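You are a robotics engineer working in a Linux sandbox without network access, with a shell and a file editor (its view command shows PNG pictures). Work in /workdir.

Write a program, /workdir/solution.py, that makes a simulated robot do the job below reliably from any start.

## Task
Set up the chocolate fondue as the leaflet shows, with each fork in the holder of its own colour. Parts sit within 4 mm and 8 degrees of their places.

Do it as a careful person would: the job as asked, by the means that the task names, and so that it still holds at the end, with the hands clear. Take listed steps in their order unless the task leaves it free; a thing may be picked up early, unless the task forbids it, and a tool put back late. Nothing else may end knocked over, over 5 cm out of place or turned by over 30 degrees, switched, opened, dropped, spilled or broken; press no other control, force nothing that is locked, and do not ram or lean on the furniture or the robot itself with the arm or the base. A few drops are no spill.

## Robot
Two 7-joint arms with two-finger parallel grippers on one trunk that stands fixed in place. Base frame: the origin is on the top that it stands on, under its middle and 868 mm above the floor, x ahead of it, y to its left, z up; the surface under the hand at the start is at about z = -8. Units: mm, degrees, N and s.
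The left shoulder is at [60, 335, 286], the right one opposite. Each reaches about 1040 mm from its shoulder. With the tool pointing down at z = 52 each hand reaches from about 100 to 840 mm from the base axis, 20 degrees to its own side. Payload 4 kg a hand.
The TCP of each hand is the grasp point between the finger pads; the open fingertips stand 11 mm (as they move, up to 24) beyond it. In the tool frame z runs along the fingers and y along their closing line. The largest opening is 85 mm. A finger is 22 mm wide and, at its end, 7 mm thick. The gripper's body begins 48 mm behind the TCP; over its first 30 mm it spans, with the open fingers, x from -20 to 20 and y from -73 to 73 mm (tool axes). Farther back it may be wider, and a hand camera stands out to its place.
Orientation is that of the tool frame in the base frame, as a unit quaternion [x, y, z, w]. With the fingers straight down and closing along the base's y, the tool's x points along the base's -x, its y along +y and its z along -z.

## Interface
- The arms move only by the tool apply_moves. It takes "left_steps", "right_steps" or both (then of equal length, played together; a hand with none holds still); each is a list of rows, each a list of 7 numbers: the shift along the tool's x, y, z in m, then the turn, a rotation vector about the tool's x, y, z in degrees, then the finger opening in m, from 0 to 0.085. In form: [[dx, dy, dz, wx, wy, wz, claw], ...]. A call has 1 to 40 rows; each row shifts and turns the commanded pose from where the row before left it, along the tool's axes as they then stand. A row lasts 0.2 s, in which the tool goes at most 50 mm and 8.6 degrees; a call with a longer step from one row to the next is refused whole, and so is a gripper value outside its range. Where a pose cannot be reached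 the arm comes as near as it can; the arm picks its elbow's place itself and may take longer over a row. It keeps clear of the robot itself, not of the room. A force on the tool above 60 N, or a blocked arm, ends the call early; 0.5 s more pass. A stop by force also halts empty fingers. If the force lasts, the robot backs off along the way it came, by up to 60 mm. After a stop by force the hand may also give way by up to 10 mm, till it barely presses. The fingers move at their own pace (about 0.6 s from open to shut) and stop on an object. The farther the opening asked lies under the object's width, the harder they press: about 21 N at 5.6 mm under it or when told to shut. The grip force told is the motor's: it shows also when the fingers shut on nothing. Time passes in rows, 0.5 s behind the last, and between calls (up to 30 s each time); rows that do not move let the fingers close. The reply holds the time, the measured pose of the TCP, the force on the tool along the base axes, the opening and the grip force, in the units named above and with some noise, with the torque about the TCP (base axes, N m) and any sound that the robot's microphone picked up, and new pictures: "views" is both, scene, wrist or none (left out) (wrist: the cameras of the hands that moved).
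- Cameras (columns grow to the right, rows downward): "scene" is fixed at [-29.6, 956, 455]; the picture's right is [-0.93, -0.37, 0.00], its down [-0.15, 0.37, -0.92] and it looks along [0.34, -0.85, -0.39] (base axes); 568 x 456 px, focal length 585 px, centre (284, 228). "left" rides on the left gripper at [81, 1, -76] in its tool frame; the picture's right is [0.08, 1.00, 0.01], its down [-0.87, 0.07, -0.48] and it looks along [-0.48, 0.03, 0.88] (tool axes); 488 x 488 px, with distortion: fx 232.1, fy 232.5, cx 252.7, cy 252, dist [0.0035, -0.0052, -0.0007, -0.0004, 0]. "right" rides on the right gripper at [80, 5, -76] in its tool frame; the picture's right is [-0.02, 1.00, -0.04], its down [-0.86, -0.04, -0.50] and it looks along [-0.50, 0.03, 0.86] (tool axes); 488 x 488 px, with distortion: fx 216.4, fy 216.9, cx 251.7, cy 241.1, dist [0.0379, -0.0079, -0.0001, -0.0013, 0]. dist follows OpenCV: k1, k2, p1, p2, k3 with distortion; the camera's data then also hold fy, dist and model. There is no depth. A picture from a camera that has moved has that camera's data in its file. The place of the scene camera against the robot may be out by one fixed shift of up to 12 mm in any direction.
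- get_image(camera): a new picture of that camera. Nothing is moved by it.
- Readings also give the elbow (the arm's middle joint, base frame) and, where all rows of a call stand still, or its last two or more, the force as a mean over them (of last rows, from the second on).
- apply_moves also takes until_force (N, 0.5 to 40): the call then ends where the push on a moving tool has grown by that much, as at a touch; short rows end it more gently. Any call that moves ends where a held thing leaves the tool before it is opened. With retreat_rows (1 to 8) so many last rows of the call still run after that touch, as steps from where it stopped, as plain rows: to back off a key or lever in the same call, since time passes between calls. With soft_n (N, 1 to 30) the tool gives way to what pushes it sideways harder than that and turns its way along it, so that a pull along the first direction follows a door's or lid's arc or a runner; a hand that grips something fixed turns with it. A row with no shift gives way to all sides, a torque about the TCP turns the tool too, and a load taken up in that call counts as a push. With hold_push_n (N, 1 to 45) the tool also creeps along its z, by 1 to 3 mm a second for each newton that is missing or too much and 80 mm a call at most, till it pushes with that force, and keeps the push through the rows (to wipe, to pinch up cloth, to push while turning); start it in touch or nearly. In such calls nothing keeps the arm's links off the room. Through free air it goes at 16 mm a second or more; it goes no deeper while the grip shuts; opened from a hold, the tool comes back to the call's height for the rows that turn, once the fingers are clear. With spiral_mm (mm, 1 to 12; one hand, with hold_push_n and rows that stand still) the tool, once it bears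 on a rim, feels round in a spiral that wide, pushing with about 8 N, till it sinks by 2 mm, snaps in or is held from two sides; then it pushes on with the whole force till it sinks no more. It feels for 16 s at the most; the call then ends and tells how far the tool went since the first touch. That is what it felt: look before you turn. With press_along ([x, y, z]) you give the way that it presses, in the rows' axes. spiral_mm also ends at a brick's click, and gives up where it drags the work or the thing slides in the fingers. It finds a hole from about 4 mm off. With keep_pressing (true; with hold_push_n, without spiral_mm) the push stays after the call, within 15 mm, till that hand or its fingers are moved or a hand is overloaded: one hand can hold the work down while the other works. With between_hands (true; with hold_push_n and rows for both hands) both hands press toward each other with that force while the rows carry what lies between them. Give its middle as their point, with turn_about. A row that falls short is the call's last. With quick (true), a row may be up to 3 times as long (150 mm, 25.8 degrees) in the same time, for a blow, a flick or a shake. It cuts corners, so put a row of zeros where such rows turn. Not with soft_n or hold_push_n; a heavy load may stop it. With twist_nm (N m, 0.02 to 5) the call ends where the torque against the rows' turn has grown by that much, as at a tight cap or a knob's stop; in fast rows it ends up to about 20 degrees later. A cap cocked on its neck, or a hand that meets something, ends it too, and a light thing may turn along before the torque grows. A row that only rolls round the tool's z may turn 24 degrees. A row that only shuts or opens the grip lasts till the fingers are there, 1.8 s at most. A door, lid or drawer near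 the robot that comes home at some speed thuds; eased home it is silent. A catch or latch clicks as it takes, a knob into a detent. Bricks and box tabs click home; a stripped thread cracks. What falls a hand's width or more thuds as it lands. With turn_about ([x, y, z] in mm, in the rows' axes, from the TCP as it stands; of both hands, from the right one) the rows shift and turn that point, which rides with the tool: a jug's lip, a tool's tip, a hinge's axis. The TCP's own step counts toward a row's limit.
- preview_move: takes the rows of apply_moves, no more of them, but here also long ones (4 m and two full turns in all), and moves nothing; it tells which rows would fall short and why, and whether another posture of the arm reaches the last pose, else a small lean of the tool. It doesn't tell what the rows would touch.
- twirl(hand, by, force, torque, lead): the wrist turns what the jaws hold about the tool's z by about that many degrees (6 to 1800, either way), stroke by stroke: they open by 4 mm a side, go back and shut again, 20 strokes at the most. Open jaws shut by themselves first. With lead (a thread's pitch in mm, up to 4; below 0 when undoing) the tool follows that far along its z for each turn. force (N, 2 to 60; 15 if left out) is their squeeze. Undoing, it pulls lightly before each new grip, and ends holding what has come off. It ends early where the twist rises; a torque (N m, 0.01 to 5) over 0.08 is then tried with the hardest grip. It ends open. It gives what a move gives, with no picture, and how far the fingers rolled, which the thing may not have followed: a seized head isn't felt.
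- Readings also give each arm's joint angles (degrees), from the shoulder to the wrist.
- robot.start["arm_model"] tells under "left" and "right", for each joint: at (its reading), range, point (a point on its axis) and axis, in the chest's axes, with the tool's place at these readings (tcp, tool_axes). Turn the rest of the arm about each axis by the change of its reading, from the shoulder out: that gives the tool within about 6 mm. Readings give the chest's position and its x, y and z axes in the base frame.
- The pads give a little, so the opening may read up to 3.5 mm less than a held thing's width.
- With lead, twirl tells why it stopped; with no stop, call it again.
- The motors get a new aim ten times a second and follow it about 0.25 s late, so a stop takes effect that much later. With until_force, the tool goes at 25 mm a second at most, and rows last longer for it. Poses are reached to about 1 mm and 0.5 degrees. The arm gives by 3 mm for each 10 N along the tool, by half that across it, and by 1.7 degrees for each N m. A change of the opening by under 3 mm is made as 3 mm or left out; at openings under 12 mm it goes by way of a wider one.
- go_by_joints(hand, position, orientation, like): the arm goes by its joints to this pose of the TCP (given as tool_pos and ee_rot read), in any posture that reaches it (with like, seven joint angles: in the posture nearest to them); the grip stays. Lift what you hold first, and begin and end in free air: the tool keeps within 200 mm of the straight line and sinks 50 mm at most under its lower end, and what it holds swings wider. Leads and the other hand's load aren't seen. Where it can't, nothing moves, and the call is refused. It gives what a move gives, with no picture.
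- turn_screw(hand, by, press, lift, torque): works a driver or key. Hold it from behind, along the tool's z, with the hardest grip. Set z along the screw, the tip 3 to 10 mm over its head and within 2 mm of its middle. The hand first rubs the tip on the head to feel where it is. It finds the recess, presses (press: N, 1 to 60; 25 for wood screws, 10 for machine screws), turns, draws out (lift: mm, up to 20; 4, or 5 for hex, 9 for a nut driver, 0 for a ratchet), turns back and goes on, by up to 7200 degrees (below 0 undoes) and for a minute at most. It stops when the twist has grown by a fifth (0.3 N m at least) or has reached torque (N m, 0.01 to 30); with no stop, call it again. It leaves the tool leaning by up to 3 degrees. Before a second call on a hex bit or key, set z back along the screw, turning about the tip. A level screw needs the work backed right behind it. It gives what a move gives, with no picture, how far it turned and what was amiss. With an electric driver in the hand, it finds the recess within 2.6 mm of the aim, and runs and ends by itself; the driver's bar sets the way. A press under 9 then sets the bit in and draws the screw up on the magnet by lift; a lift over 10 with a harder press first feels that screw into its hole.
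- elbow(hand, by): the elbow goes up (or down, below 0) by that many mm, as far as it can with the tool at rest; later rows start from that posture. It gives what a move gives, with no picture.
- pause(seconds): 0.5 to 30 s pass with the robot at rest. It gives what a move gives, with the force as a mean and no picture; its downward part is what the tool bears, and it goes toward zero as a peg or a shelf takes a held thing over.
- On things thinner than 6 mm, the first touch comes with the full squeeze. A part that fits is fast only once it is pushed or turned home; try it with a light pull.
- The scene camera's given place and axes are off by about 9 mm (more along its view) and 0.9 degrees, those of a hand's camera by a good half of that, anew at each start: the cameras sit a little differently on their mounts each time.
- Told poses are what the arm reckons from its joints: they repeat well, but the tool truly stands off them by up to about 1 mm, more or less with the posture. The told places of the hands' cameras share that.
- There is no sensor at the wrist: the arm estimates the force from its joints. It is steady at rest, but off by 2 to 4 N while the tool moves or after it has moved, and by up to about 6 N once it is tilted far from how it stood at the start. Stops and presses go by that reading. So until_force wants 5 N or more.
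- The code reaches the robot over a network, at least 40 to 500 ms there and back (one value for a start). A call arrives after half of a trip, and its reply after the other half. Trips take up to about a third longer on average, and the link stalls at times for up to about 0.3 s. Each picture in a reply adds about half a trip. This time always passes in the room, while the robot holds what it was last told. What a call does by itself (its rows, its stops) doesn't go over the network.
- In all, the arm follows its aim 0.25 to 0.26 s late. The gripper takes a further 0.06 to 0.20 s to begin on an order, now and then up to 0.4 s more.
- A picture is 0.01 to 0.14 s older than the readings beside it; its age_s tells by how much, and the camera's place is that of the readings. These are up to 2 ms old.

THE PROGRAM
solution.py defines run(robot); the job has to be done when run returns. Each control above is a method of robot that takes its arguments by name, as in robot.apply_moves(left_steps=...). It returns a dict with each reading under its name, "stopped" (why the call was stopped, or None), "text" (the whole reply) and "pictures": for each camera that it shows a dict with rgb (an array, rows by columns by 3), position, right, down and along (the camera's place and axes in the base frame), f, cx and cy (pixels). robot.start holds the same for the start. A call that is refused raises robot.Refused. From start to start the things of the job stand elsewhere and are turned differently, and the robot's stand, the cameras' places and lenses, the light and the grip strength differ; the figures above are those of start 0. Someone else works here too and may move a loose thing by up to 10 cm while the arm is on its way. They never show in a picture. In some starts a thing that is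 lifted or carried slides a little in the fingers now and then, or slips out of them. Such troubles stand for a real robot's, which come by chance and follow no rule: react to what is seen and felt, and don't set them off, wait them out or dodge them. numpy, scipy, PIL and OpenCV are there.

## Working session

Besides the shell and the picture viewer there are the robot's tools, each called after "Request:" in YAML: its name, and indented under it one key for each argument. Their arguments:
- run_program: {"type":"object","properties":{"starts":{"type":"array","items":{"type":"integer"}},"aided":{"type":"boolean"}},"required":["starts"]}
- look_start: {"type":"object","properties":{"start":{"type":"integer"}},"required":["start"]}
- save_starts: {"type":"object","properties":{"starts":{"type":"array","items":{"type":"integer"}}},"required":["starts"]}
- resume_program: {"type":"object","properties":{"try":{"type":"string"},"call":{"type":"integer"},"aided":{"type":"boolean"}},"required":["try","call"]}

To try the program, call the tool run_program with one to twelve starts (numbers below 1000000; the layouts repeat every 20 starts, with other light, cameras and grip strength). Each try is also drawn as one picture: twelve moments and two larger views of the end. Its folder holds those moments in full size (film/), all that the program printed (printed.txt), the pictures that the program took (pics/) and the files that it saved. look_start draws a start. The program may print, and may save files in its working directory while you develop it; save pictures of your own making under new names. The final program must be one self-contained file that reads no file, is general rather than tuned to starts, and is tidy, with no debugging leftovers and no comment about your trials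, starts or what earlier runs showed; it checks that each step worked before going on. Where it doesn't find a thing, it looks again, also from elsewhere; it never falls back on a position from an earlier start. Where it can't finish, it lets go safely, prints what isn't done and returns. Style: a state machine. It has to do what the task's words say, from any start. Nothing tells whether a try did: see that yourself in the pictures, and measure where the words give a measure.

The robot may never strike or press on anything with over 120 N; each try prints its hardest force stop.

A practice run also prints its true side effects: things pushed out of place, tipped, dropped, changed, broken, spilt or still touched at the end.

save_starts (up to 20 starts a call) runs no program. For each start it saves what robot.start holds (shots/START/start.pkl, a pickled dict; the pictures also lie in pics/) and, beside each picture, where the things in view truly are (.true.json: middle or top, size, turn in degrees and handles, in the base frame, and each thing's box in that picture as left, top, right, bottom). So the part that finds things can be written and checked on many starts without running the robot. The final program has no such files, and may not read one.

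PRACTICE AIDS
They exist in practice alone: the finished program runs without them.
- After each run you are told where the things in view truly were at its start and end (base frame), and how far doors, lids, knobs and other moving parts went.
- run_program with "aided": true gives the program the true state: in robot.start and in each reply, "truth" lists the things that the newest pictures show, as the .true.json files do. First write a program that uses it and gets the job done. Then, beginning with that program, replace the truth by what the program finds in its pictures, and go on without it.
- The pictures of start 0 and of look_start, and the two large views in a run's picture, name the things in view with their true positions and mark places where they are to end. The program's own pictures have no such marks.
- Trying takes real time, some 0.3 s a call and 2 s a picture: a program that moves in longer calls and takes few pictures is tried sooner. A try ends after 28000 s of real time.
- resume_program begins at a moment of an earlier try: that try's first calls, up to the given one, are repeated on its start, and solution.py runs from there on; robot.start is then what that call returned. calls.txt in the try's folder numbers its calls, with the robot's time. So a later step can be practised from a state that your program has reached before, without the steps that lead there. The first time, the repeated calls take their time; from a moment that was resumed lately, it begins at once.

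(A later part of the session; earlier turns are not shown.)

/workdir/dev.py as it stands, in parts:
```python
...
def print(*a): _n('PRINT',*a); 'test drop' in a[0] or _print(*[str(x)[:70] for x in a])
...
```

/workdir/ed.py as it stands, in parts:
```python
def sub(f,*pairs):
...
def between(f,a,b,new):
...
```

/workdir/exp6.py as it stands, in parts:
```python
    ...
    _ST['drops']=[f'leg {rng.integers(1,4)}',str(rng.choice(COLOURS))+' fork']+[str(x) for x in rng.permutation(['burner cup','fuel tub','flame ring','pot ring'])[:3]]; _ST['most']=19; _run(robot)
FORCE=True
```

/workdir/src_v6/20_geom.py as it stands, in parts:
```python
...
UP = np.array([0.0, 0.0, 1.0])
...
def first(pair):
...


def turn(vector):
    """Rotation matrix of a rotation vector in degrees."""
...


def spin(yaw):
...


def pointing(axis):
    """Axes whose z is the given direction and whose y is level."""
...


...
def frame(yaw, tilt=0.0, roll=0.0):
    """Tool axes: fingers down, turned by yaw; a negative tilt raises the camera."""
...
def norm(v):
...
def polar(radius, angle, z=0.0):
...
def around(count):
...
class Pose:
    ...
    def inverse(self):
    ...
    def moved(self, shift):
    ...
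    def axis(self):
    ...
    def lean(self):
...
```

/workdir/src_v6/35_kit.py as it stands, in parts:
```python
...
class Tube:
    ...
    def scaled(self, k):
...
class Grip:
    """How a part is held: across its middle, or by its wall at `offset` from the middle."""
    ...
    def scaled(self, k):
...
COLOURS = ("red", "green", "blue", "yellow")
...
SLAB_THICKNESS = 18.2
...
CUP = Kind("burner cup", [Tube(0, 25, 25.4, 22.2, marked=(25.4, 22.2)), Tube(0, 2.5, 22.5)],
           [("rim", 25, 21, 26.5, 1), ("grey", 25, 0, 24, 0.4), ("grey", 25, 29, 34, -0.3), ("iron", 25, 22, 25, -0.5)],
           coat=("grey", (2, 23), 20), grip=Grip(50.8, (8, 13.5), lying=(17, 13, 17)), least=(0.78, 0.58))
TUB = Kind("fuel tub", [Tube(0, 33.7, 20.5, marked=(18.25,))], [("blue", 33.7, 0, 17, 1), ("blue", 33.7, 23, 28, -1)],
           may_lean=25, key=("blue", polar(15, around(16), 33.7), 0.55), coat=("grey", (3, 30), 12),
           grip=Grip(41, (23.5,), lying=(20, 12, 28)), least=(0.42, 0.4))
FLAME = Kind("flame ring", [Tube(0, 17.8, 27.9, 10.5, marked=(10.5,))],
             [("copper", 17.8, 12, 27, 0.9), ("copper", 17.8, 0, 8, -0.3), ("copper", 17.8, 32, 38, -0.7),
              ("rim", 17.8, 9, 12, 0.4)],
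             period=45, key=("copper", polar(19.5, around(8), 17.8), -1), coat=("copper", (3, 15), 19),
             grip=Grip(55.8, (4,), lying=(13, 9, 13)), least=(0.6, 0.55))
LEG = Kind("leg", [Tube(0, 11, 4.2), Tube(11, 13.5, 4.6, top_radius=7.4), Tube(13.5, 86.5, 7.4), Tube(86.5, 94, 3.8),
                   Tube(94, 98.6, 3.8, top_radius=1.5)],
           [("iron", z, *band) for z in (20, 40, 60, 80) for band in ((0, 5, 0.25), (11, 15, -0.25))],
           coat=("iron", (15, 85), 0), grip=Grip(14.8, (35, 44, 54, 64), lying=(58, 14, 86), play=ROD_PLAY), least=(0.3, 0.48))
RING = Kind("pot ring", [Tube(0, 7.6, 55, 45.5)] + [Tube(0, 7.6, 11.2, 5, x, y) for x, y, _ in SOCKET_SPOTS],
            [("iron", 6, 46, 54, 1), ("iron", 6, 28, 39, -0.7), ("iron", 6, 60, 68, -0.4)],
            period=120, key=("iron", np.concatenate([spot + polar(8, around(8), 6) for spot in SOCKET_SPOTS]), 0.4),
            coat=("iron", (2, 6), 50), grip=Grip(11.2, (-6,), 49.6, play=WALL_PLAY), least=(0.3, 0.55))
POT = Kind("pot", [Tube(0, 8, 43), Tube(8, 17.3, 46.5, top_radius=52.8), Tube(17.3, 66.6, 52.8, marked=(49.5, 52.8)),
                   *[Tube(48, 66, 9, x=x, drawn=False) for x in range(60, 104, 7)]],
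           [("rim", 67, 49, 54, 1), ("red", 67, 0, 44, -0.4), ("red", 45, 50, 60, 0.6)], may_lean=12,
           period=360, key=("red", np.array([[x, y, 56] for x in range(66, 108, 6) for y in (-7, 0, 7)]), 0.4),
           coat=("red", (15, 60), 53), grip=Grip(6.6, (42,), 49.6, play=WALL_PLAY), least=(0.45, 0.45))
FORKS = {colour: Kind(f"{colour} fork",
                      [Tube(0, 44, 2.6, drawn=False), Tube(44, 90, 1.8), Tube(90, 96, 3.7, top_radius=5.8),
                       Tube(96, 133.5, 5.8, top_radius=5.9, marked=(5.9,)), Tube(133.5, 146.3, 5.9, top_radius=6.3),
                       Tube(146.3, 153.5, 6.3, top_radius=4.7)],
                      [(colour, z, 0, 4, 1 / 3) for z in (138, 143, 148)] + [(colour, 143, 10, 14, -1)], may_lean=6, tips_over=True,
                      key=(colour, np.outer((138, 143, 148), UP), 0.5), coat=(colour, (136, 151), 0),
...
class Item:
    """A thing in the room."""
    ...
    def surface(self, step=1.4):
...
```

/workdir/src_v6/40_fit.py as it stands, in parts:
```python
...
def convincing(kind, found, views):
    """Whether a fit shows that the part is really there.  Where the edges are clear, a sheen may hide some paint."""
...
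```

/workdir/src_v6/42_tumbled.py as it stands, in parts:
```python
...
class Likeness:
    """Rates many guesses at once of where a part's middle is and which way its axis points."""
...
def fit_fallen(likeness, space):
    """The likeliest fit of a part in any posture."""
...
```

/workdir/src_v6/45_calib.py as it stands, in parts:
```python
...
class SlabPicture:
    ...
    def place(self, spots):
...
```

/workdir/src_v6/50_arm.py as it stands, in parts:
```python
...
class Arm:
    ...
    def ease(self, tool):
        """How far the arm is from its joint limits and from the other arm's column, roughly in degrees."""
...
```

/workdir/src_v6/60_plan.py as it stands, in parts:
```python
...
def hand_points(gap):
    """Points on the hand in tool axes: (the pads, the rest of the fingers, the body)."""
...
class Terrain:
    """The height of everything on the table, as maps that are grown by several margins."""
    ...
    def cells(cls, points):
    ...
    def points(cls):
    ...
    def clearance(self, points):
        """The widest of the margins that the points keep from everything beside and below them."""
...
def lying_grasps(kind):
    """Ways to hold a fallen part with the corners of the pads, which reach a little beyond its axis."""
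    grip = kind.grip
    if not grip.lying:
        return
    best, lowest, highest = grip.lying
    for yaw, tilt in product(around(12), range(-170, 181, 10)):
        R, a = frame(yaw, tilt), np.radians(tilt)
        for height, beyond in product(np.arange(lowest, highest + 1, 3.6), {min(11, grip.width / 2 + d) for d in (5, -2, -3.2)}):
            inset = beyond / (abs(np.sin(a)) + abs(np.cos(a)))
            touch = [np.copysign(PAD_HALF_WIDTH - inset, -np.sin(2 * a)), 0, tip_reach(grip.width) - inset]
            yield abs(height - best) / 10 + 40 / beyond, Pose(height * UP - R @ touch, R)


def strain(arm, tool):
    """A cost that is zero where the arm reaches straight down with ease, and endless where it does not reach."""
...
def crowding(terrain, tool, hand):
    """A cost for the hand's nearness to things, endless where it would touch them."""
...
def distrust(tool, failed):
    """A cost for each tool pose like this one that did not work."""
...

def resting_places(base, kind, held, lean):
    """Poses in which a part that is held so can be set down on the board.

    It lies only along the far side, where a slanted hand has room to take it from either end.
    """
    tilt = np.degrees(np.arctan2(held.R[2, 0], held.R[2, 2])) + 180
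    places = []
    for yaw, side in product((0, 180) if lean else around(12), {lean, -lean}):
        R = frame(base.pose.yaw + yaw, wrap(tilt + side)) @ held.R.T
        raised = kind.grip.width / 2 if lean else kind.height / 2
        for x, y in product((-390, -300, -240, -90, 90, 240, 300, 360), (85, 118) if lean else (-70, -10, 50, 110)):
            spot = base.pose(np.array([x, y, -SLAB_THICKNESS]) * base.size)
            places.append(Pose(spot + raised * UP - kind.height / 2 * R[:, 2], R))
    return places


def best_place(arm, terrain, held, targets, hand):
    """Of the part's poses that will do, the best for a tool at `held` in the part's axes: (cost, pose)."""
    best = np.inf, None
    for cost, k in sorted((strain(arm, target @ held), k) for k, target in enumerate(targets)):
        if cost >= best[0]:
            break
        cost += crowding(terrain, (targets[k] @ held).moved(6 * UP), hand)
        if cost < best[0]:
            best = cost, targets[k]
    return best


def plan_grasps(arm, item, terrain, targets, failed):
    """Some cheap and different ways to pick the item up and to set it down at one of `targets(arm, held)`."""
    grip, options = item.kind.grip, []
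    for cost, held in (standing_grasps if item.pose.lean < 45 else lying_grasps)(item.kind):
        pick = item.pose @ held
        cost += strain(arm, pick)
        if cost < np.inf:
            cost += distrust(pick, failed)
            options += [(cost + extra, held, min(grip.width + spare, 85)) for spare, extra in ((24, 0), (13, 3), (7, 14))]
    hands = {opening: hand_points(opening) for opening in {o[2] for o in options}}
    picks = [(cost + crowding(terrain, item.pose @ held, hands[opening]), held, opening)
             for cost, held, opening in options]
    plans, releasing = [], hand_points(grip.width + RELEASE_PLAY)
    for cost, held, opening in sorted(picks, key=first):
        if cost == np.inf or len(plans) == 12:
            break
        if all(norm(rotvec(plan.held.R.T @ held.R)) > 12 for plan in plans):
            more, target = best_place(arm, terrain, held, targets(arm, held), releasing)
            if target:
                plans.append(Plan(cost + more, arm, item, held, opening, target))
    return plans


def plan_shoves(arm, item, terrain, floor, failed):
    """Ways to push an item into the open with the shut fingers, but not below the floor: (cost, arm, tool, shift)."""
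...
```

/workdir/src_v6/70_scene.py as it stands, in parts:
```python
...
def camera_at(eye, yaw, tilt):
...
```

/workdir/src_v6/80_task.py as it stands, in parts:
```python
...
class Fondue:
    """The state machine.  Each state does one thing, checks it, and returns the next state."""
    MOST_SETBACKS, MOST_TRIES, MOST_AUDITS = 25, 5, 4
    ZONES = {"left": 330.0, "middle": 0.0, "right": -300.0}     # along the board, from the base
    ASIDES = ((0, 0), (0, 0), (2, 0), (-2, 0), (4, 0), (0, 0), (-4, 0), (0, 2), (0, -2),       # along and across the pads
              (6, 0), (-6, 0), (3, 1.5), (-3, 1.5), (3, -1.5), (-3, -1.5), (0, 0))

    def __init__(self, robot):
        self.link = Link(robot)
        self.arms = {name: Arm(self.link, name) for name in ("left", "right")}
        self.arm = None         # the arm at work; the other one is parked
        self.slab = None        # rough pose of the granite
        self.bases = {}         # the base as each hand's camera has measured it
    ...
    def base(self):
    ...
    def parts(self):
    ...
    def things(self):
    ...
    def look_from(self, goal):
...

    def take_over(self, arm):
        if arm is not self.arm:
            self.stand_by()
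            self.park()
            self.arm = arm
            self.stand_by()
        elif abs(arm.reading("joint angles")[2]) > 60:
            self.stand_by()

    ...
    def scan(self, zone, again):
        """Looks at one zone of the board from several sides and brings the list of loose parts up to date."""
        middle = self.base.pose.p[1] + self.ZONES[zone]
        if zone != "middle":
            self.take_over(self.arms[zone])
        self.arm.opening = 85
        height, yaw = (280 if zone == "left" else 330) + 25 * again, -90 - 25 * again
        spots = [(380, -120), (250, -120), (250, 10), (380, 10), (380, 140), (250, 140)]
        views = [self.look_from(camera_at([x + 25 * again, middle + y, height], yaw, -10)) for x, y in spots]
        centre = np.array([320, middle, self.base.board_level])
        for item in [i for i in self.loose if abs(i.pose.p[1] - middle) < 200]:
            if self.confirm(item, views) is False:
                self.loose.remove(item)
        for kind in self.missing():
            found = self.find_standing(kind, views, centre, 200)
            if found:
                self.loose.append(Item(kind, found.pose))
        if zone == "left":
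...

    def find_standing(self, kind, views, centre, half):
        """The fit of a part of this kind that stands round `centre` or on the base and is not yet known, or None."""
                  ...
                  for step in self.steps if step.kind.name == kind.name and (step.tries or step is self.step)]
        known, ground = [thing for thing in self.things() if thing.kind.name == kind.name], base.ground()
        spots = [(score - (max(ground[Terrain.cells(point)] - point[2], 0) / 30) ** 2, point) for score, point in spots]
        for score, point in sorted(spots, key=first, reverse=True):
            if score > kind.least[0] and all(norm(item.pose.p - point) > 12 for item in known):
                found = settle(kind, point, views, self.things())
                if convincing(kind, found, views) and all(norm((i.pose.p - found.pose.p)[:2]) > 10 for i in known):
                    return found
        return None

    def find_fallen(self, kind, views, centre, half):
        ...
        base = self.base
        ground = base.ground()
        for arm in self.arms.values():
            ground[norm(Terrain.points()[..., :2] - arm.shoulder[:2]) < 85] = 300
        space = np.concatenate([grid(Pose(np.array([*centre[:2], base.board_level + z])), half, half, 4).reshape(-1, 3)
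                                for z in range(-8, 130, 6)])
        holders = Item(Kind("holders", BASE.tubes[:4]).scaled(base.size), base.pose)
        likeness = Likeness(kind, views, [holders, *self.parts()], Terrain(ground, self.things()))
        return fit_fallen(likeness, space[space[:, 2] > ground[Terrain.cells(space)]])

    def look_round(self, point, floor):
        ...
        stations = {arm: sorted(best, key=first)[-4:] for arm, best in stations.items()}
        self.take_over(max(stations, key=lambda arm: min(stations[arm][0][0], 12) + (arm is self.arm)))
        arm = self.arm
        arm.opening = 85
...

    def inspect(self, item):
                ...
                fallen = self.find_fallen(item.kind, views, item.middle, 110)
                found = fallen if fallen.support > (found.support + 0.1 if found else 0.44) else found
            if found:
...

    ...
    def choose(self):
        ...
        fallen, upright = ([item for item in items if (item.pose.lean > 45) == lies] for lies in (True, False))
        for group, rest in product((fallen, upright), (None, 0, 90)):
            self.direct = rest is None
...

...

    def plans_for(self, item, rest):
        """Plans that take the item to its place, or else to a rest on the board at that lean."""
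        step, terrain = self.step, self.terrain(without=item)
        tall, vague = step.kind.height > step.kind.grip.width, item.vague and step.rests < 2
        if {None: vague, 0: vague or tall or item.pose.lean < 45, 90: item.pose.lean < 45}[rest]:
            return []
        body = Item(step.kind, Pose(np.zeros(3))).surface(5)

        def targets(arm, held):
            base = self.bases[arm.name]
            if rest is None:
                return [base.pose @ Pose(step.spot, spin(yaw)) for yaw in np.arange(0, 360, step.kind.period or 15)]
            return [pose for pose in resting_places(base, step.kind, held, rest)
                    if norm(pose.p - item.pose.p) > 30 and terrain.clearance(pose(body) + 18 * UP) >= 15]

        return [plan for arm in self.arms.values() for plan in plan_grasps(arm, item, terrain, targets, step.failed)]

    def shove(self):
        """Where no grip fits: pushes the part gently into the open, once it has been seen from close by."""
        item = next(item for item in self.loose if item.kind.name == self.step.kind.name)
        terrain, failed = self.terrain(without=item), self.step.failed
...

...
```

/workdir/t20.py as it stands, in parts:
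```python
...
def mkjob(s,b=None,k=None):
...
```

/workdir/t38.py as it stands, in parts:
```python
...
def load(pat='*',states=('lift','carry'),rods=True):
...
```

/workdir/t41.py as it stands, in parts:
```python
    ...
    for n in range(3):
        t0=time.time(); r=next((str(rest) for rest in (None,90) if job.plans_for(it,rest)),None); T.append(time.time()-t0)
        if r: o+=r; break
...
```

```bash
cd /workdir && python3 - <<'E'
from ed import *
between('60_plan.py','def resting_places','def best_place','''def resting_places(arms, terrain, base, kind, lean):
    """Free poses on the board for a part that stands upright, lies along the board or is upside down.

    Unless it is upright, a hand must have room to take it there at a slant, from over its top end.
    """
    body, hand = Item(kind, Pose(np.zeros(3))).surface(5), hand_points(kind.grip.width + 24)
    slants = [frame(base.pose.yaw + yaw, tilt) for yaw in (0, 180) for tilt in (-50, 50)]
    raised = kind.grip.width / 2 if lean == 90 else kind.height / 2
    for x, y, side in product((-390, -300, -240, -90, 90, 240, 300, 360), (-70, -10, 50, 85, 116), {lean, -lean % 360}):
        R = base.pose.R @ turn([0, side, 0])
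        middle = base.pose(np.array([x, y, -SLAB_THICKNESS]) * base.size) + raised * UP
        pose = Pose(middle - kind.height / 2 * R[:, 2], R)
        tools = [Pose(pose(kind.grip.lying[0] * UP) + 8 * UP - 20 * slant[:, 2], slant)
                 for slant in slants if slant[:2, 2] @ pose.axis[:2] < 0.1]
        if terrain.clearance(pose(body) + 18 * UP) >= 15 and (not lean or any(
                strain(arm, tool) + crowding(terrain, tool, hand) < 70 for tool, arm in product(tools, arms))):
            yield pose


''')
between('80_task.py','    def plans_for','    def shove','''    def plans_for(self, item, rest):
        """Plans that take the item to its place, or else to a rest on the board at that lean.

        A fallen rod can go straight to its place.  A stout part is stood up on the board first.
        """
        step, terrain, arms = self.step, self.terrain(without=item), self.arms.values()
        fallen, rod, vague = item.pose.lean > 45, step.kind.slender, item.vague and step.rests < 2
        if not {None: not fallen or (rod and not vague), 0: fallen and not rod and not vague, 90: fallen,
                180: item.pose.lean > 135 and not rod}[rest] or (fallen and not step.kind.grip.lying):
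            return []
        if rest is None:
            places = {arm: [self.bases[arm.name].pose @ Pose(step.spot, spin(yaw))
                            for yaw in np.arange(0, 360, step.kind.period or 15)] for arm in arms}
        else:
            places = dict.fromkeys(arms, [pose @ Pose(np.zeros(3), spin(yaw))
                                          for pose in resting_places(arms, terrain, self.base, step.kind, rest)
                                          for yaw in around(12) if norm(pose.p - item.pose.p) > 30])
        return [plan for arm in arms for plan in plan_grasps(arm, item, terrain, places[arm], step.failed)]

''')
sub('60_plan.py','at one of `targets(arm, held)`."""','at one of the targets."""','best_place(arm, terrain, held, targets(arm, held), releasing)','best_place(arm, terrain, held, targets, releasing)')
sub('80_task.py','product((fallen, upright), (None, 0, 90))','product((fallen, upright), (None, 0, 90, 180))',
'''        if zone != "middle":
            self.take_over(self.arms[zone])
        self.arm.opening = 85
        height, yaw''','''        height, yaw''',
'''        views = [self.look_from(camera_at([x + 25 * again, middle + y, height], yaw, -10)) for x, y in spots]
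''','''        stations = [camera_at([x + 25 * again, middle + y, height], yaw, -10) for x, y in spots]
        self.take_over(self.arms.get(zone) or self.handier({arm: min(map(arm.ease, stations)) for arm in self.arms.values()}))
        self.arm.opening = 85
        views = [self.look_from(station) for station in stations if self.arm.ease(station) > 0]
''',
'''        self.take_over(max(stations, key=lambda arm: min(stations[arm][0][0], 12) + (arm is self.arm)))
''','''        self.take_over(self.handier({arm: best[0][0] for arm, best in stations.items()}))
''',
'''    def take_over(self, arm):''','''    def handier(self, ease):
        """The arm at work if it has enough ease, else the one that has more."""
        return max(ease, key=lambda arm: min(ease[arm], 12) + (arm is self.arm))

    def take_over(self, arm):''',
'''        known, ground = [thing for thing in self.things() if thing.kind.name == kind.name], base.ground()
        spots = [(score - (max(ground[Terrain.cells(point)] - point[2], 0) / 30) ** 2, point) for score, point in spots]
''','''        known, ground = [thing for thing in self.things() if thing.kind.name == kind.name], self.fenced_ground()
        spots = [(score - (max(ground[Terrain.cells(point)] - point[2], 0) / 30) ** 2, point) for score, point in spots]
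''',
'''                if convincing(kind, found, views) and all(norm((i.pose.p - found.pose.p)[:2]) > 10 for i in known):
''','''                new = all(norm((item.pose.p - found.pose.p)[:2]) > 10 for item in known)
                if new and found.support > self.LEAST_SUPPORT and convincing(kind, found, views):
''',
'''    def find_standing(''','''    def fenced_ground(self):
        """The ground, raised where no part is looked for: at the arms' columns and round the board, where the leaflet is."""
        ground = self.base.ground()
        fenced = self.base.ground(surroundings=True) > ground
        for arm in self.arms.values():
            fenced |= norm(Terrain.points()[..., :2] - arm.shoulder[:2]) < 85
        return np.where(fenced, 300, ground)

    def find_standing(''',
'''        ground = base.ground()
        for arm in self.arms.values():
            ground[norm(Terrain.points()[..., :2] - arm.shoulder[:2]) < 85] = 300
        space''','''        terrain = Terrain(base.ground(), self.things())
        terrain.ground = self.fenced_ground()
        space''',
'''        likeness = Likeness(kind, views, [holders, *self.parts()], Terrain(ground, self.things()))
        return fit_fallen(likeness, space[space[:, 2] > ground[Terrain.cells(space)]])
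''','''        z, cells = space[:, 2], Terrain.cells(space)
        in_reach = (z > terrain.ground[cells]) & (z < terrain.maps[-1][cells] + kind.height / 2 + kind.radius)
        return fit_fallen(Likeness(kind, views, [holders, *self.parts()], terrain), space[in_reach])
''',
'(found.support + 0.1 if found else 0.44)','(found.support + 0.1 if found else self.LEAST_SUPPORT)',
'''MOST_AUDITS = 25, 5, 4
''','''MOST_AUDITS = 25, 5, 4
    LEAST_SUPPORT = 0.53    # the share of its edges that a newly found part must show
''')
E
./build.sh dev.py && sed -i 's/for rest in (None,90) if/for rest in (None,90) if/' t41.py && cat > t42.py <<'E'
"""scan station ease; fallen stout parts: number of moves to upright"""
from t20 import *
from collections import Counter
F=pickle.load(open('fits.pkl','rb')); FX=pickle.load(open('fx.pkl','rb'))
names=[(CUP,'cup'),(TUB,'fuel'),(FLAME,'flame'),(LEG,'leg'),(RING,'pot ring'),(POT,'chocolate pot')]+[(FORKS[c],c+' dip') for c in COLOURS]
if len(sys.argv)<2:
  for s in range(20):
    job,b,k=mkjob(s); o=[]
    for again,zone in product((0,1),job.ZONES):
        middle=b.p[1]+job.ZONES[zone]; height, yaw = (280 if zone == "left" else 330) + 25 * again, -90 - 25 * again
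        S=[camera_at([x + 25 * again, middle + y, height], yaw, -10) for x, y in [(380, -120), (250, -120), (250, 10), (380, 10), (380, 140), (250, 140)]]
        o.append('/'.join(f'{min(map(a.ease,S)):.0f}' for a in job.arms.values() if zone in(a.name,'middle')))
    print(s,b.p[:2].round(),*o,end=' | ')
  sys.exit()
rng=np.random.default_rng(int(sys.argv[1])); C=Counter(); T=[]
for trial in range(int(sys.argv[2])):
    s=int(rng.integers(20)); job,b,k=mkjob(s); job.glass=[FX[s][0]]; job.loose=[Item(K.scaled(k),f.pose) for K,n in names for f in F[s,n]]
    i=int(rng.integers(3))
    for j,st in enumerate(job.steps[:i+1]):
        job.loose.remove(next(x for x in job.loose if x.kind.name==st.kind.name))
        if j<i: st.placed=Item(st.kind,b@Pose(st.spot))
    job.step=st; K=st.kind; ter=job.terrain(); body=Item(K,Pose(np.zeros(3))).surface(3); lean=rng.choice([90,180])
    while True:
        c=b([rng.uniform(-430,-130),rng.uniform(-170,130),0]); c[2]=job.base.ground()[Terrain.cells(c)]+(K.grip.width if lean==90 else K.height)/2; hd=rng.uniform(0,360)
        R=spin(hd)@turn([0,lean,0]); P=Pose(c-R[:,2]*K.height/2,R)
        if ter.clearance(P(body)+2*UP)>0: break
    it=Item(K,P,1); job.loose.append(it); o=''; at=b.inverse()(it.middle).round()
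    for n in range(5):
        t0=time.time(); r,plans=next(((rest,p) for rest in (0,90,180) if (p:=job.plans_for(it,rest))),(None,None)); T.append(time.time()-t0)
        if r is not None:
            o+=f'{r} '; it.pose=min(plans,key=lambda p:p.cost).place; it.pose=Pose(it.pose.p,pointing(it.pose.axis+rng.normal(0,.005,3)))
            if r==0: break
            continue
        W=[w for a in job.arms.values() for w in plan_shoves(a,it,ter,job.base.board_level,[]) if w[0]<np.inf]
        if not W: o+='STUCK'; break
        w=min(W,key=first); o+='shove '; it.pose=it.pose.moved(w[3])
    if r!=0 or 'shove' in o: print(s,st.name,lean,at,c.round(),round(hd-b.yaw)%360,o,flush=True)
    C[K.name[-3:],int(lean),o]+=1
print(sorted(C.items()),np.round([np.mean(T),np.max(T)],1))
E
python3 t42.py; echo; (timeout 560 python3 t42.py 1 30 > o1.txt 2>&1 & timeout 560 python3 t41.py 1 40 > o2.txt 2>&1; wait); cat o1.txt; grep -v "^  " o2.txt
```

```text
0 [283.  75.] 16 7/41 26 17 21/43 32 | 1 [272.  60.] 17 7/40 24 17 20/43 32 | 2 [296. 124.] 15 8/40 30 16 21/40 34 | 3 [272.  32.] 16 7/38 22 18 20/42 32 | 4 [296. -52.] 13 -90/30 15 16 -90/33 28 | 5 [296. -27.] 14 -5/32 17 16 5/35 30 | 6 [284.  10.] 15 6/35 20 17 20/39 33 | 7 [298.  93.] 15 8/41 28 16 21/43 32 | 8 [295. -55.] 13 -90/30 15 17 -90/33 28 | 9 [302. -27.] 14 -5/32 17 16 5/35 30 | 10 [266. -27.] 14 -5/32 17 16 5/35 30 | 11 [296. -32.] 14 -11/31 17 16 2/35 30 | 12 [312.  22.] 16 6/37 21 18 20/40 32 | 13 [302.  77.] 16 7/41 26 16 21/43 32 | 14 [265. -55.] 13 -90/30 15 17 -90/33 28 | 15 [290.  81.] 15 7/41 27 16 21/43 32 | 16 [309.  41.] 17 7/39 22 18 20/43 32 | 17 [293.  86.] 15 7/41 27 16 21/43 32 | 18 [275. -32.] 14 -12/31 17 16 1/35 30 | 19 [277.  51.] 17 7/40 24 18 20/43 32 | 
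19 burner cup 90 [-369.  -91.    7.] [145. 408.  32.] 354 shove shove STUCK
18 burner cup 180 [-162.  -43.   -6.] [231. 129.  19.] 302 shove 180 90 0 
12 flame ring 180 [-317.  -75.   -9.] [200. 328.  15.] 332 180 shove shove 180 shove 
7 fuel tub 180 [-327.   -7.   -1.] [293. 420.  21.] 161 180 shove shove 180 shove 
7 burner cup 180 [-280. -147.  -17.] [153. 373.   5.] 266 shove shove shove shove shove 
16 flame ring 180 [-337.  -51.   -9.] [259. 378.  15.] 69 180 shove shove 180 shove 
10 fuel tub 90 [-279. -165.  -10.] [ 77. 236.  15.] 263 shove shove shove shove STUCK
11 flame ring 180 [-206.  -37.   -9.] [281. 177.  15.] 171 180 shove shove 180 shove 
14 burner cup 180 [-148. -163.  -17.] [114. 106.   9.] 137 shove shove shove shove shove 
9 burner cup 90 [-424. -145.   -5.] [116. 381.  20.] 162 shove STUCK
17 burner cup 180 [-410.  119.   -6.] [420. 493.  19.] 324 shove shove shove shove shove 
0 flame ring 180 [-380.  -87.   -9.] [174. 449.  12.] 285 shove shove shove shove shove 
[(('cup', 90, '90 0 '), 1), (('cup', 90, '90 90 0 '), 1), (('cup', 90, 'shove STUCK'), 1), (('cup', 90, 'shove shove STUCK'), 1), (('cup', 180, '90 0 '), 2), (('cup', 180, 'shove 180 90 0 '), 1), (('cup', 180, 'shove shove shove shove shove '), 3), (('ing', 90, '0 '), 1), (('ing', 90, '90 0 '), 1), (('ing', 180, '180 shove shove 180 shove '), 3), (('ing', 180, 'shove shove shove shove shove '), 1), (('tub', 90, '0 '), 6), (('tub', 90, '90 0 '), 2), (('tub', 90, '90 90 0 '), 1), (('tub', 90, 'shove shove shove shove STUCK'), 1), (('tub', 180, '180 90 0 '), 1), (('tub', 180, '180 shove shove 180 shove '), 1), (('tub', 180, '90 0 '), 2)] [1. 3.]
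14 leg 2 [-210.  -82.  -10.] 9 shove shove shove 
11 leg 2 [-256.   -5.  -10.] 12 STUCK
3 red fork [380.   5. -12.] 38 STUCK
5 green fork [294. -11. -12.] 178 shove shove shove 
9 blue fork [142.  -9. -12.] 88 shove shove shove 
[(('leg', '90'), 4), (('leg', 'None'), 14), (('leg', 'STUCK'), 1), (('leg', 'shove None'), 3), (('leg', 'shove shove shove '), 1), (('ork', '90'), 4), (('ork', 'None'), 9), (('ork', 'STUCK'), 1), (('ork', 'shove 90'), 1), (('ork', 'shove shove shove '), 2)] [2.8 5.3]
```

```bash
cd /workdir && grep -n "def tip_reach" -B1 -A26 src/20_geom.py; grep -l "DROP pot ring" runs/*/log.txt; grep -h -A60 "DROP pot ring" runs/024_start11[25]/log.txt | grep "standing\|fallen\|  plan"
```

```text
109-
110:def tip_reach(gap):
111-    """How far the fingertips stand beyond the TCP at this opening."""
112-    return 11 + 57 * (np.sqrt(1 - ((gap / 2 - 6) / 57) ** 2) - 0.768)
113-
114-
115-def prism(half_width, corners, step=6.0):
116-    """Points on a plate with these corners in the yz plane, reaching `half_width` to either side in x."""
117-    corners = np.array(corners, float)
118-    rim = np.concatenate([np.linspace(a, b, int(norm(b - a) / step) + 1, endpoint=False)
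119-                          for a, b in zip(corners, np.roll(corners, -1, 0))])
120-    return np.array([[x, y, z] for x in np.linspace(-half_width, half_width, int(2 * half_width / step) + 2)
121-                     for y, z in rim])
122-
123-
124-def box(low, high, step=9.0):
125-    """Points on the surface of a box."""
126-    axes = [np.linspace(a, b, int((b - a) / step) + 2) for a, b in zip(low, high)]
127-    points = np.stack(np.meshgrid(*axes), -1).reshape(-1, 3)
128-    return points[((points == low) | (points == high)).any(1)]
129-
130-
131-def finger_bodies(gap):
132-    """The two pads, then the links behind them, each as points in tool axes."""
133-    g, t = gap / 2, tip_reach(gap)
134-    crank = np.radians(33) - np.arcsin((g - 6) / 57)
135-    y, z = 31 + 32 * np.cos(crank), -83 + 32 * np.sin(crank)
136-    one_side = [prism(PAD_HALF_WIDTH, [(g, t), (g + 7.5, t), (g + 14, t - 32), (g, t - 38)]),
runs/015_start20/log.txt
runs/015_start22/log.txt
runs/015_start25/log.txt
runs/015_start27/log.txt
runs/015_start28/log.txt
runs/015_start30/log.txt
runs/017_start35/log.txt
runs/024_start112/log.txt
runs/024_start115/log.txt
   fallen pot ring 0.90 lead 1.559 @[290.0 230.0 17.8] lean 7.4 [-0.01 0.13 0.99]
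   standing pot ring 0.93 [289.9 229.5 14.0] lean 7.2 yaw 25.8
  plan pot ring right [-252 3 2] held [82 10 0] open 35 cost 13.3 place [312.2 22.2 104.4] lean 0.0 yaw 36.8
   fallen pot ring 0.88 lead 1.583 @[335.8 323.6 12.8] lean 6.5 [-0.06 -0.09 0.99]
   standing pot ring 0.88 [335.9 323.9 9.6] lean 6.3 yaw -28.9
  plan pot ring right [-81 -10 4] held [-52 -5 0] open 35 cost 17.3 place [290.2 81.0 103.1] lean 0.0 yaw -84.7
```

```bash
cd /workdir && for f in runs/*/log.txt; do if ! grep -q "DROP" $f; then grep -h "may have moved" $f | sort -u; fi; done | sort | uniq -c
python3 - <<'E'
from ed import *
sub('35_kit.py','Grip(11.2, (-6,), 49.6','Grip(11.2, (-6, -2, 2.4), 49.6','lying=(17, 13, 17)','lying=(13, 2, 23)','lying=(20, 12, 28)','lying=(17, 4, 30)','lying=(13, 9, 13)','lying=(9, 0, 18)')
sub('60_plan.py','product(around(12), range(-170, 181, 10))','product(around(12 if kind.slender else 24), range(-170, 181, 10))',
'''    grip, options = item.kind.grip, []
''','''    grip, options = item.kind.grip, []
    shut_pads = hand_points(grip.width)[0]
''',
'''        if cost < np.inf:
            cost += distrust(pick, failed)''','''        if cost < np.inf and terrain.clearance(pick(shut_pads) + UP):
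            cost += distrust(pick, failed)''',
'''        tools = [Pose(pose(kind.grip.lying[0] * UP) + 8 * UP - 20 * slant[:, 2], slant)
''','''        tools = [Pose(pose(kind.grip.lying[0] * UP) + 6 * UP - 20 * slant[:, 2], slant)
''')
E
./build.sh dev.py; cat > t43.py <<'E'
"""standing parts moved by up to 100 mm: plan?"""
from t20 import *
from collections import Counter
F=pickle.load(open('fits.pkl','rb')); FX=pickle.load(open('fx.pkl','rb'))
names=[(CUP,'cup'),(TUB,'fuel'),(FLAME,'flame'),(LEG,'leg'),(RING,'pot ring'),(POT,'chocolate pot')]+[(FORKS[c],c+' dip') for c in COLOURS]
rng=np.random.default_rng(int(sys.argv[1])); C=Counter()
for trial in range(int(sys.argv[2])):
    s=int(rng.integers(20)); job,b,k=mkjob(s); job.glass=[FX[s][0]]; job.loose=[Item(K.scaled(k),f.pose) for K,n in names for f in F[s,n]]
    i=int(rng.choice([0,1,2,6,7]))
    for j,st in enumerate(job.steps[:i+1]):
        old=next(x for x in job.loose if x.kind.name==st.kind.name); job.loose.remove(old)
        if j<i: st.placed=Item(st.kind,b@Pose(st.spot))
    job.step=st; K=st.kind; ter=Terrain(job.base.ground(),job.things()); G=job.fenced_ground(); body=Item(K,Pose(np.zeros(3))).surface(3)
    for _ in range(300):
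        c=old.pose.p+polar(rng.uniform(30,100 if i!=6 else 170),rng.uniform(0,360)); c[2]=ter.ground[Terrain.cells(c)]; P=Pose(c,spin(old.pose.yaw))
        if ter.clearance(P(body)+2*UP)>0 and G[Terrain.cells(P(body))].max()<300: break
    else: continue
    it=Item(K,P,1); job.loose.append(it); o=''; at=b.inverse()(it.middle).round()
    for n in range(4):
        if job.plans_for(it,None): o+='ok'; break
        W=[w for a in job.arms.values() for w in plan_shoves(a,it,job.terrain(it),job.base.board_level,[]) if w[0]<np.inf]
        if not W: o+='STUCK'; break
        w=min(W,key=first); o+='shove '; it.pose=it.pose.moved(w[3])
    if o!='ok': print(s,st.name,at,c.round(),o,flush=True)
    C[K.name,o]+=1
print(sorted(C.items()))
E
(timeout 560 python3 t42.py 1 30 > o1.txt 2>&1 & timeout 560 python3 t43.py 1 100 > o2.txt 2>&1; wait); cat o1.txt o2.txt | tr -d "'"
```

```text
      2 PRINT The burner cup may have moved.
      4 PRINT The flame ring may have moved.
      1 PRINT The fuel tub may have moved.
      4 PRINT The leg may have moved.
      1 PRINT The pot may have moved.
      2 PRINT The pot ring may have moved.
      2 PRINT The yellow fork may have moved.
19 burner cup 90 [-369.  -91.    7.] [145. 408.  32.] 354 shove shove STUCK
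13 fuel tub 180 [-386.   76.   -1.] [363. 465.  24.] 334 180 180 180 180 180 
15 fuel tub 180 [-176. -133.  -13.] [142. 243.   9.] 349 180 180 180 180 180 
14 burner cup 180 [-148. -163.  -17.] [114. 106.   9.] 137 shove shove shove shove shove 
9 burner cup 90 [-424. -145.   -5.] [116. 381.  20.] 162 shove STUCK
11 burner cup 180 [-255. -150.  -17.] [173. 237.   7.] 115 180 shove shove 180 shove 
7 burner cup 180 [-416. -149.  -17.] [151. 510.   5.] 119 90 shove 90 shove shove 
10 flame ring 180 [-227. -109.   -9.] [137. 189.  15.] 212 180 shove shove 180 shove 
[((cup, 90, 0 ), 1), ((cup, 90, shove STUCK), 1), ((cup, 90, shove shove STUCK), 1), ((cup, 180, 180 shove shove 180 shove ), 1), ((cup, 180, 90 0 ), 2), ((cup, 180, 90 shove 90 shove shove ), 1), ((cup, 180, shove shove shove shove shove ), 1), ((ing, 90, 0 ), 4), ((ing, 90, 90 0 ), 1), ((ing, 180, 180 shove shove 180 shove ), 1), ((ing, 180, 90 0 ), 3), ((tub, 90, 0 ), 5), ((tub, 90, 90 0 ), 1), ((tub, 180, 180 180 180 180 180 ), 2), ((tub, 180, 180 90 0 ), 1), ((tub, 180, 90 0 ), 4)] [ 3.6 10.8]
[((burner cup, ok), 20), ((flame ring, ok), 15), ((fuel tub, ok), 21), ((pot, ok), 21), ((pot ring, ok), 23)]
```

```bash
cd /workdir && cat > t44.py <<'E'
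from t20 import *
F=pickle.load(open('fits.pkl','rb')); FX=pickle.load(open('fx.pkl','rb'))
names=[(CUP,'cup'),(TUB,'fuel'),(FLAME,'flame'),(LEG,'leg'),(RING,'pot ring'),(POT,'chocolate pot')]+[(FORKS[c],c+' dip') for c in COLOURS]
for s,i in eval(sys.argv[1]):
    job,b,k=mkjob(s); job.glass=[FX[s][0]]; job.loose=[Item(K.scaled(k),f.pose) for K,n in names for f in F[s,n]]
    for j,st in enumerate(job.steps[:i+1]):
        old=next(x for x in job.loose if x.kind.name==st.kind.name); job.loose.remove(old)
        if j<i: st.placed=Item(st.kind,b@Pose(st.spot))
    job.step=st; K=st.kind; ter=job.terrain(); print(s,st.name,b.p.round(),'pot',[b.inverse()(x.pose.p)[:2].round() for x in job.loose if x.kind.name=='pot'])
    for lean in (0,90,180):
        o=[]
        if K.slender and lean!=90: continue
        for P in resting_places(job.arms.values(),ter,job.base,K,lean):
            it=Item(K,Pose(P.p,pointing(P.axis+(.001,.002,0)))); m=b.inverse()(it.middle)/k
            ok=''.join(sorted({p.arm.name[0] for p in job.plans_for(it,None if K.slender else lean-90)})) if lean else ''
            o.append(f"{m[0]:.0f},{m[1]:.0f}{'<>'[int(P.axis@b.R[:,0]>0)] if lean==90 else ''}{ok}")
        print(' ',lean,*o,flush=True)
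E
(timeout 560 python3 t44.py "[(13,1),(11,0)]" > o1.txt 2>&1 & timeout 560 python3 t44.py "[(7,0),(10,2)]" > o2.txt 2>&1; wait); cat o1.txt o2.txt
```

```text
13 fuel tub [302.  77.  25.] pot [array([357.,  93.])]
  0 -390,-70 -390,-10 -300,-70 -240,-10 240,116
  90 -390,-10>lr -240,-10<l 240,116<r
  180 -390,-10 -240,-10 240,116
11 burner cup [296. -32.  24.] pot [array([344.,  74.])]
  0 -390,116 -240,-70 240,50 240,85 240,116
  90 -390,116>lr 240,85<lr 240,116<lr
  180 240,85
7 burner cup [298.  93.  22.] pot [array([319.,  88.])]
  0 -390,116
  90 -390,116> -390,116<
  180
10 flame ring [266. -27.  25.] pot [array([344.,  66.])]
  0 -390,-70 -390,-10 -390,116 -300,-70 -240,-70 240,50 240,85 240,116
  90 -390,-70>l -300,-70>lr 240,85<r 240,116<r
  180 240,85
```

```bash
cd /workdir && python3 - <<'E'
from ed import *
between('60_plan.py','    for x, y, side in product((-390','def best_place','''    for x, y, side in product(range(-405, 406, 30), range(-80, 121, 33), {lean, -lean % 360}):
        R = base.pose.R @ turn([0, side, 0])
        middle = base.pose(np.array([x, y, -SLAB_THICKNESS]) * base.size) + raised * UP
        pose = Pose(middle - kind.height / 2 * R[:, 2], R)
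        tools = [Pose(pose(kind.grip.lying[0] * UP) + 6 * UP - 20 * slant[:, 2], slant)
                 for slant in slants if slant[:2, 2] @ pose.axis[:2] < 0.1]
        if terrain.clearance(pose(body) + 10 * UP) >= 9 and (not lean or any(
                strain(arm, tool) + crowding(terrain, tool, hand) < 45 for tool, arm in product(tools, arms))):
            yield pose


''')
E
./build.sh dev.py; (timeout 575 python3 t42.py 1 30 > o1.txt 2>&1 & timeout 575 python3 t42.py 2 30 > o2.txt 2>&1; wait); cat o1.txt o2.txt | tr -d "'"
```

```text
1 flame ring 90 [-212.   26.   10.] [279. 274.  29.] 240 shove 90 0 
15 flame ring 90 [-141.  -50.    9.] [228. 216.  31.] 191 shove 90 0 
12 flame ring 180 [-316.  -56.   -9.] [220. 329.  15.] 265 90 shove 0 
12 flame ring 180 [-380.  -87.   -9.] [181. 389.  15.] 281 90 shove 0 
[((cup, 90, 0 ), 2), ((cup, 90, 90 0 ), 1), ((cup, 180, 90 0 ), 5), ((cup, 180, 90 90 0 ), 2), ((ing, 90, 0 ), 3), ((ing, 90, 90 0 ), 3), ((ing, 90, shove 90 0 ), 2), ((ing, 180, 90 0 ), 4), ((ing, 180, 90 shove 0 ), 2), ((tub, 90, 0 ), 2), ((tub, 180, 180 90 0 ), 1), ((tub, 180, 90 0 ), 3)] [ 6.5 25. ]
9 flame ring 180 [-171.  -39.   -9.] [247. 140.  16.] 46 shove STUCK
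12 fuel tub 180 [-400. -158.  -13.] [108. 400.  11.] 336 shove STUCK
3 burner cup 180 [-210. -152.  -17.] [112. 236.   5.] 192 90 shove shove shove 90 
10 flame ring 180 [-423.  -73.   -9.] [155. 388.  15.] 5 180 90 shove shove 90 
[((cup, 90, 0 ), 5), ((cup, 90, 90 0 ), 1), ((cup, 180, 90 0 ), 3), ((cup, 180, 90 shove shove shove 90 ), 1), ((ing, 90, 0 ), 1), ((ing, 90, 90 0 ), 2), ((ing, 180, 180 90 shove shove 90 ), 1), ((ing, 180, 90 0 ), 4), ((ing, 180, shove STUCK), 1), ((tub, 90, 0 ), 3), ((tub, 90, 90 0 ), 3), ((tub, 180, 90 0 ), 4), ((tub, 180, shove STUCK), 1)] [ 6.8 26.1]
```

```bash
cd /workdir && sed -i 's/^FORCE=True/FORCE=False/' exp6.py && ./build.sh dev.py exp6.py && cat build.sh && timeout 500 python3 t26.py 0 4 8 14
```

```text
#!/bin/bash
cd /workdir
python3 - "$@" <<'P'
import glob,sys
s="\n\n".join(open(f).read().strip("\n")+"\n" for f in sorted(glob.glob('src/[0-9]*.py')))
open('core.py','w').write(s)
for f in sys.argv[1:]: s+="\n\n"+open(f).read()
open('solution.py','w').write(s); compile(s,'solution.py','exec')
P
0 r15z11/6 r16z24/-30 r14z3/-25 r9z35 r10z35 r9z35 r12z-4/-15 r9z42/1 r9z93/-5 r12z94/-15 r11z92 r11z93/10
4 r12z6/10 r9z23/-5 r11z1/-10 r10z36/5 r9z35 r9z35 r10z-5/-5 r9z42 r14z93/-10 r9z93/5 r12z93/-5 r11z93/10
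8 l13z6/10 r9z22/-5 r31z2/-40 r10z35/-5 r9z34 r9z35/5 r10z-6 r9z41/-5 r13z89/-10 r9z88/-5 r12z88/5 r11z89/10
14 r11z6/5 r10z21 r11z2/-10 r11z34/-5 r12z34/-5 r9z33 r10z-5 r9z41/5 l13z87/5 r16z88/-20 l11z88/-12 l18z88/-30
```

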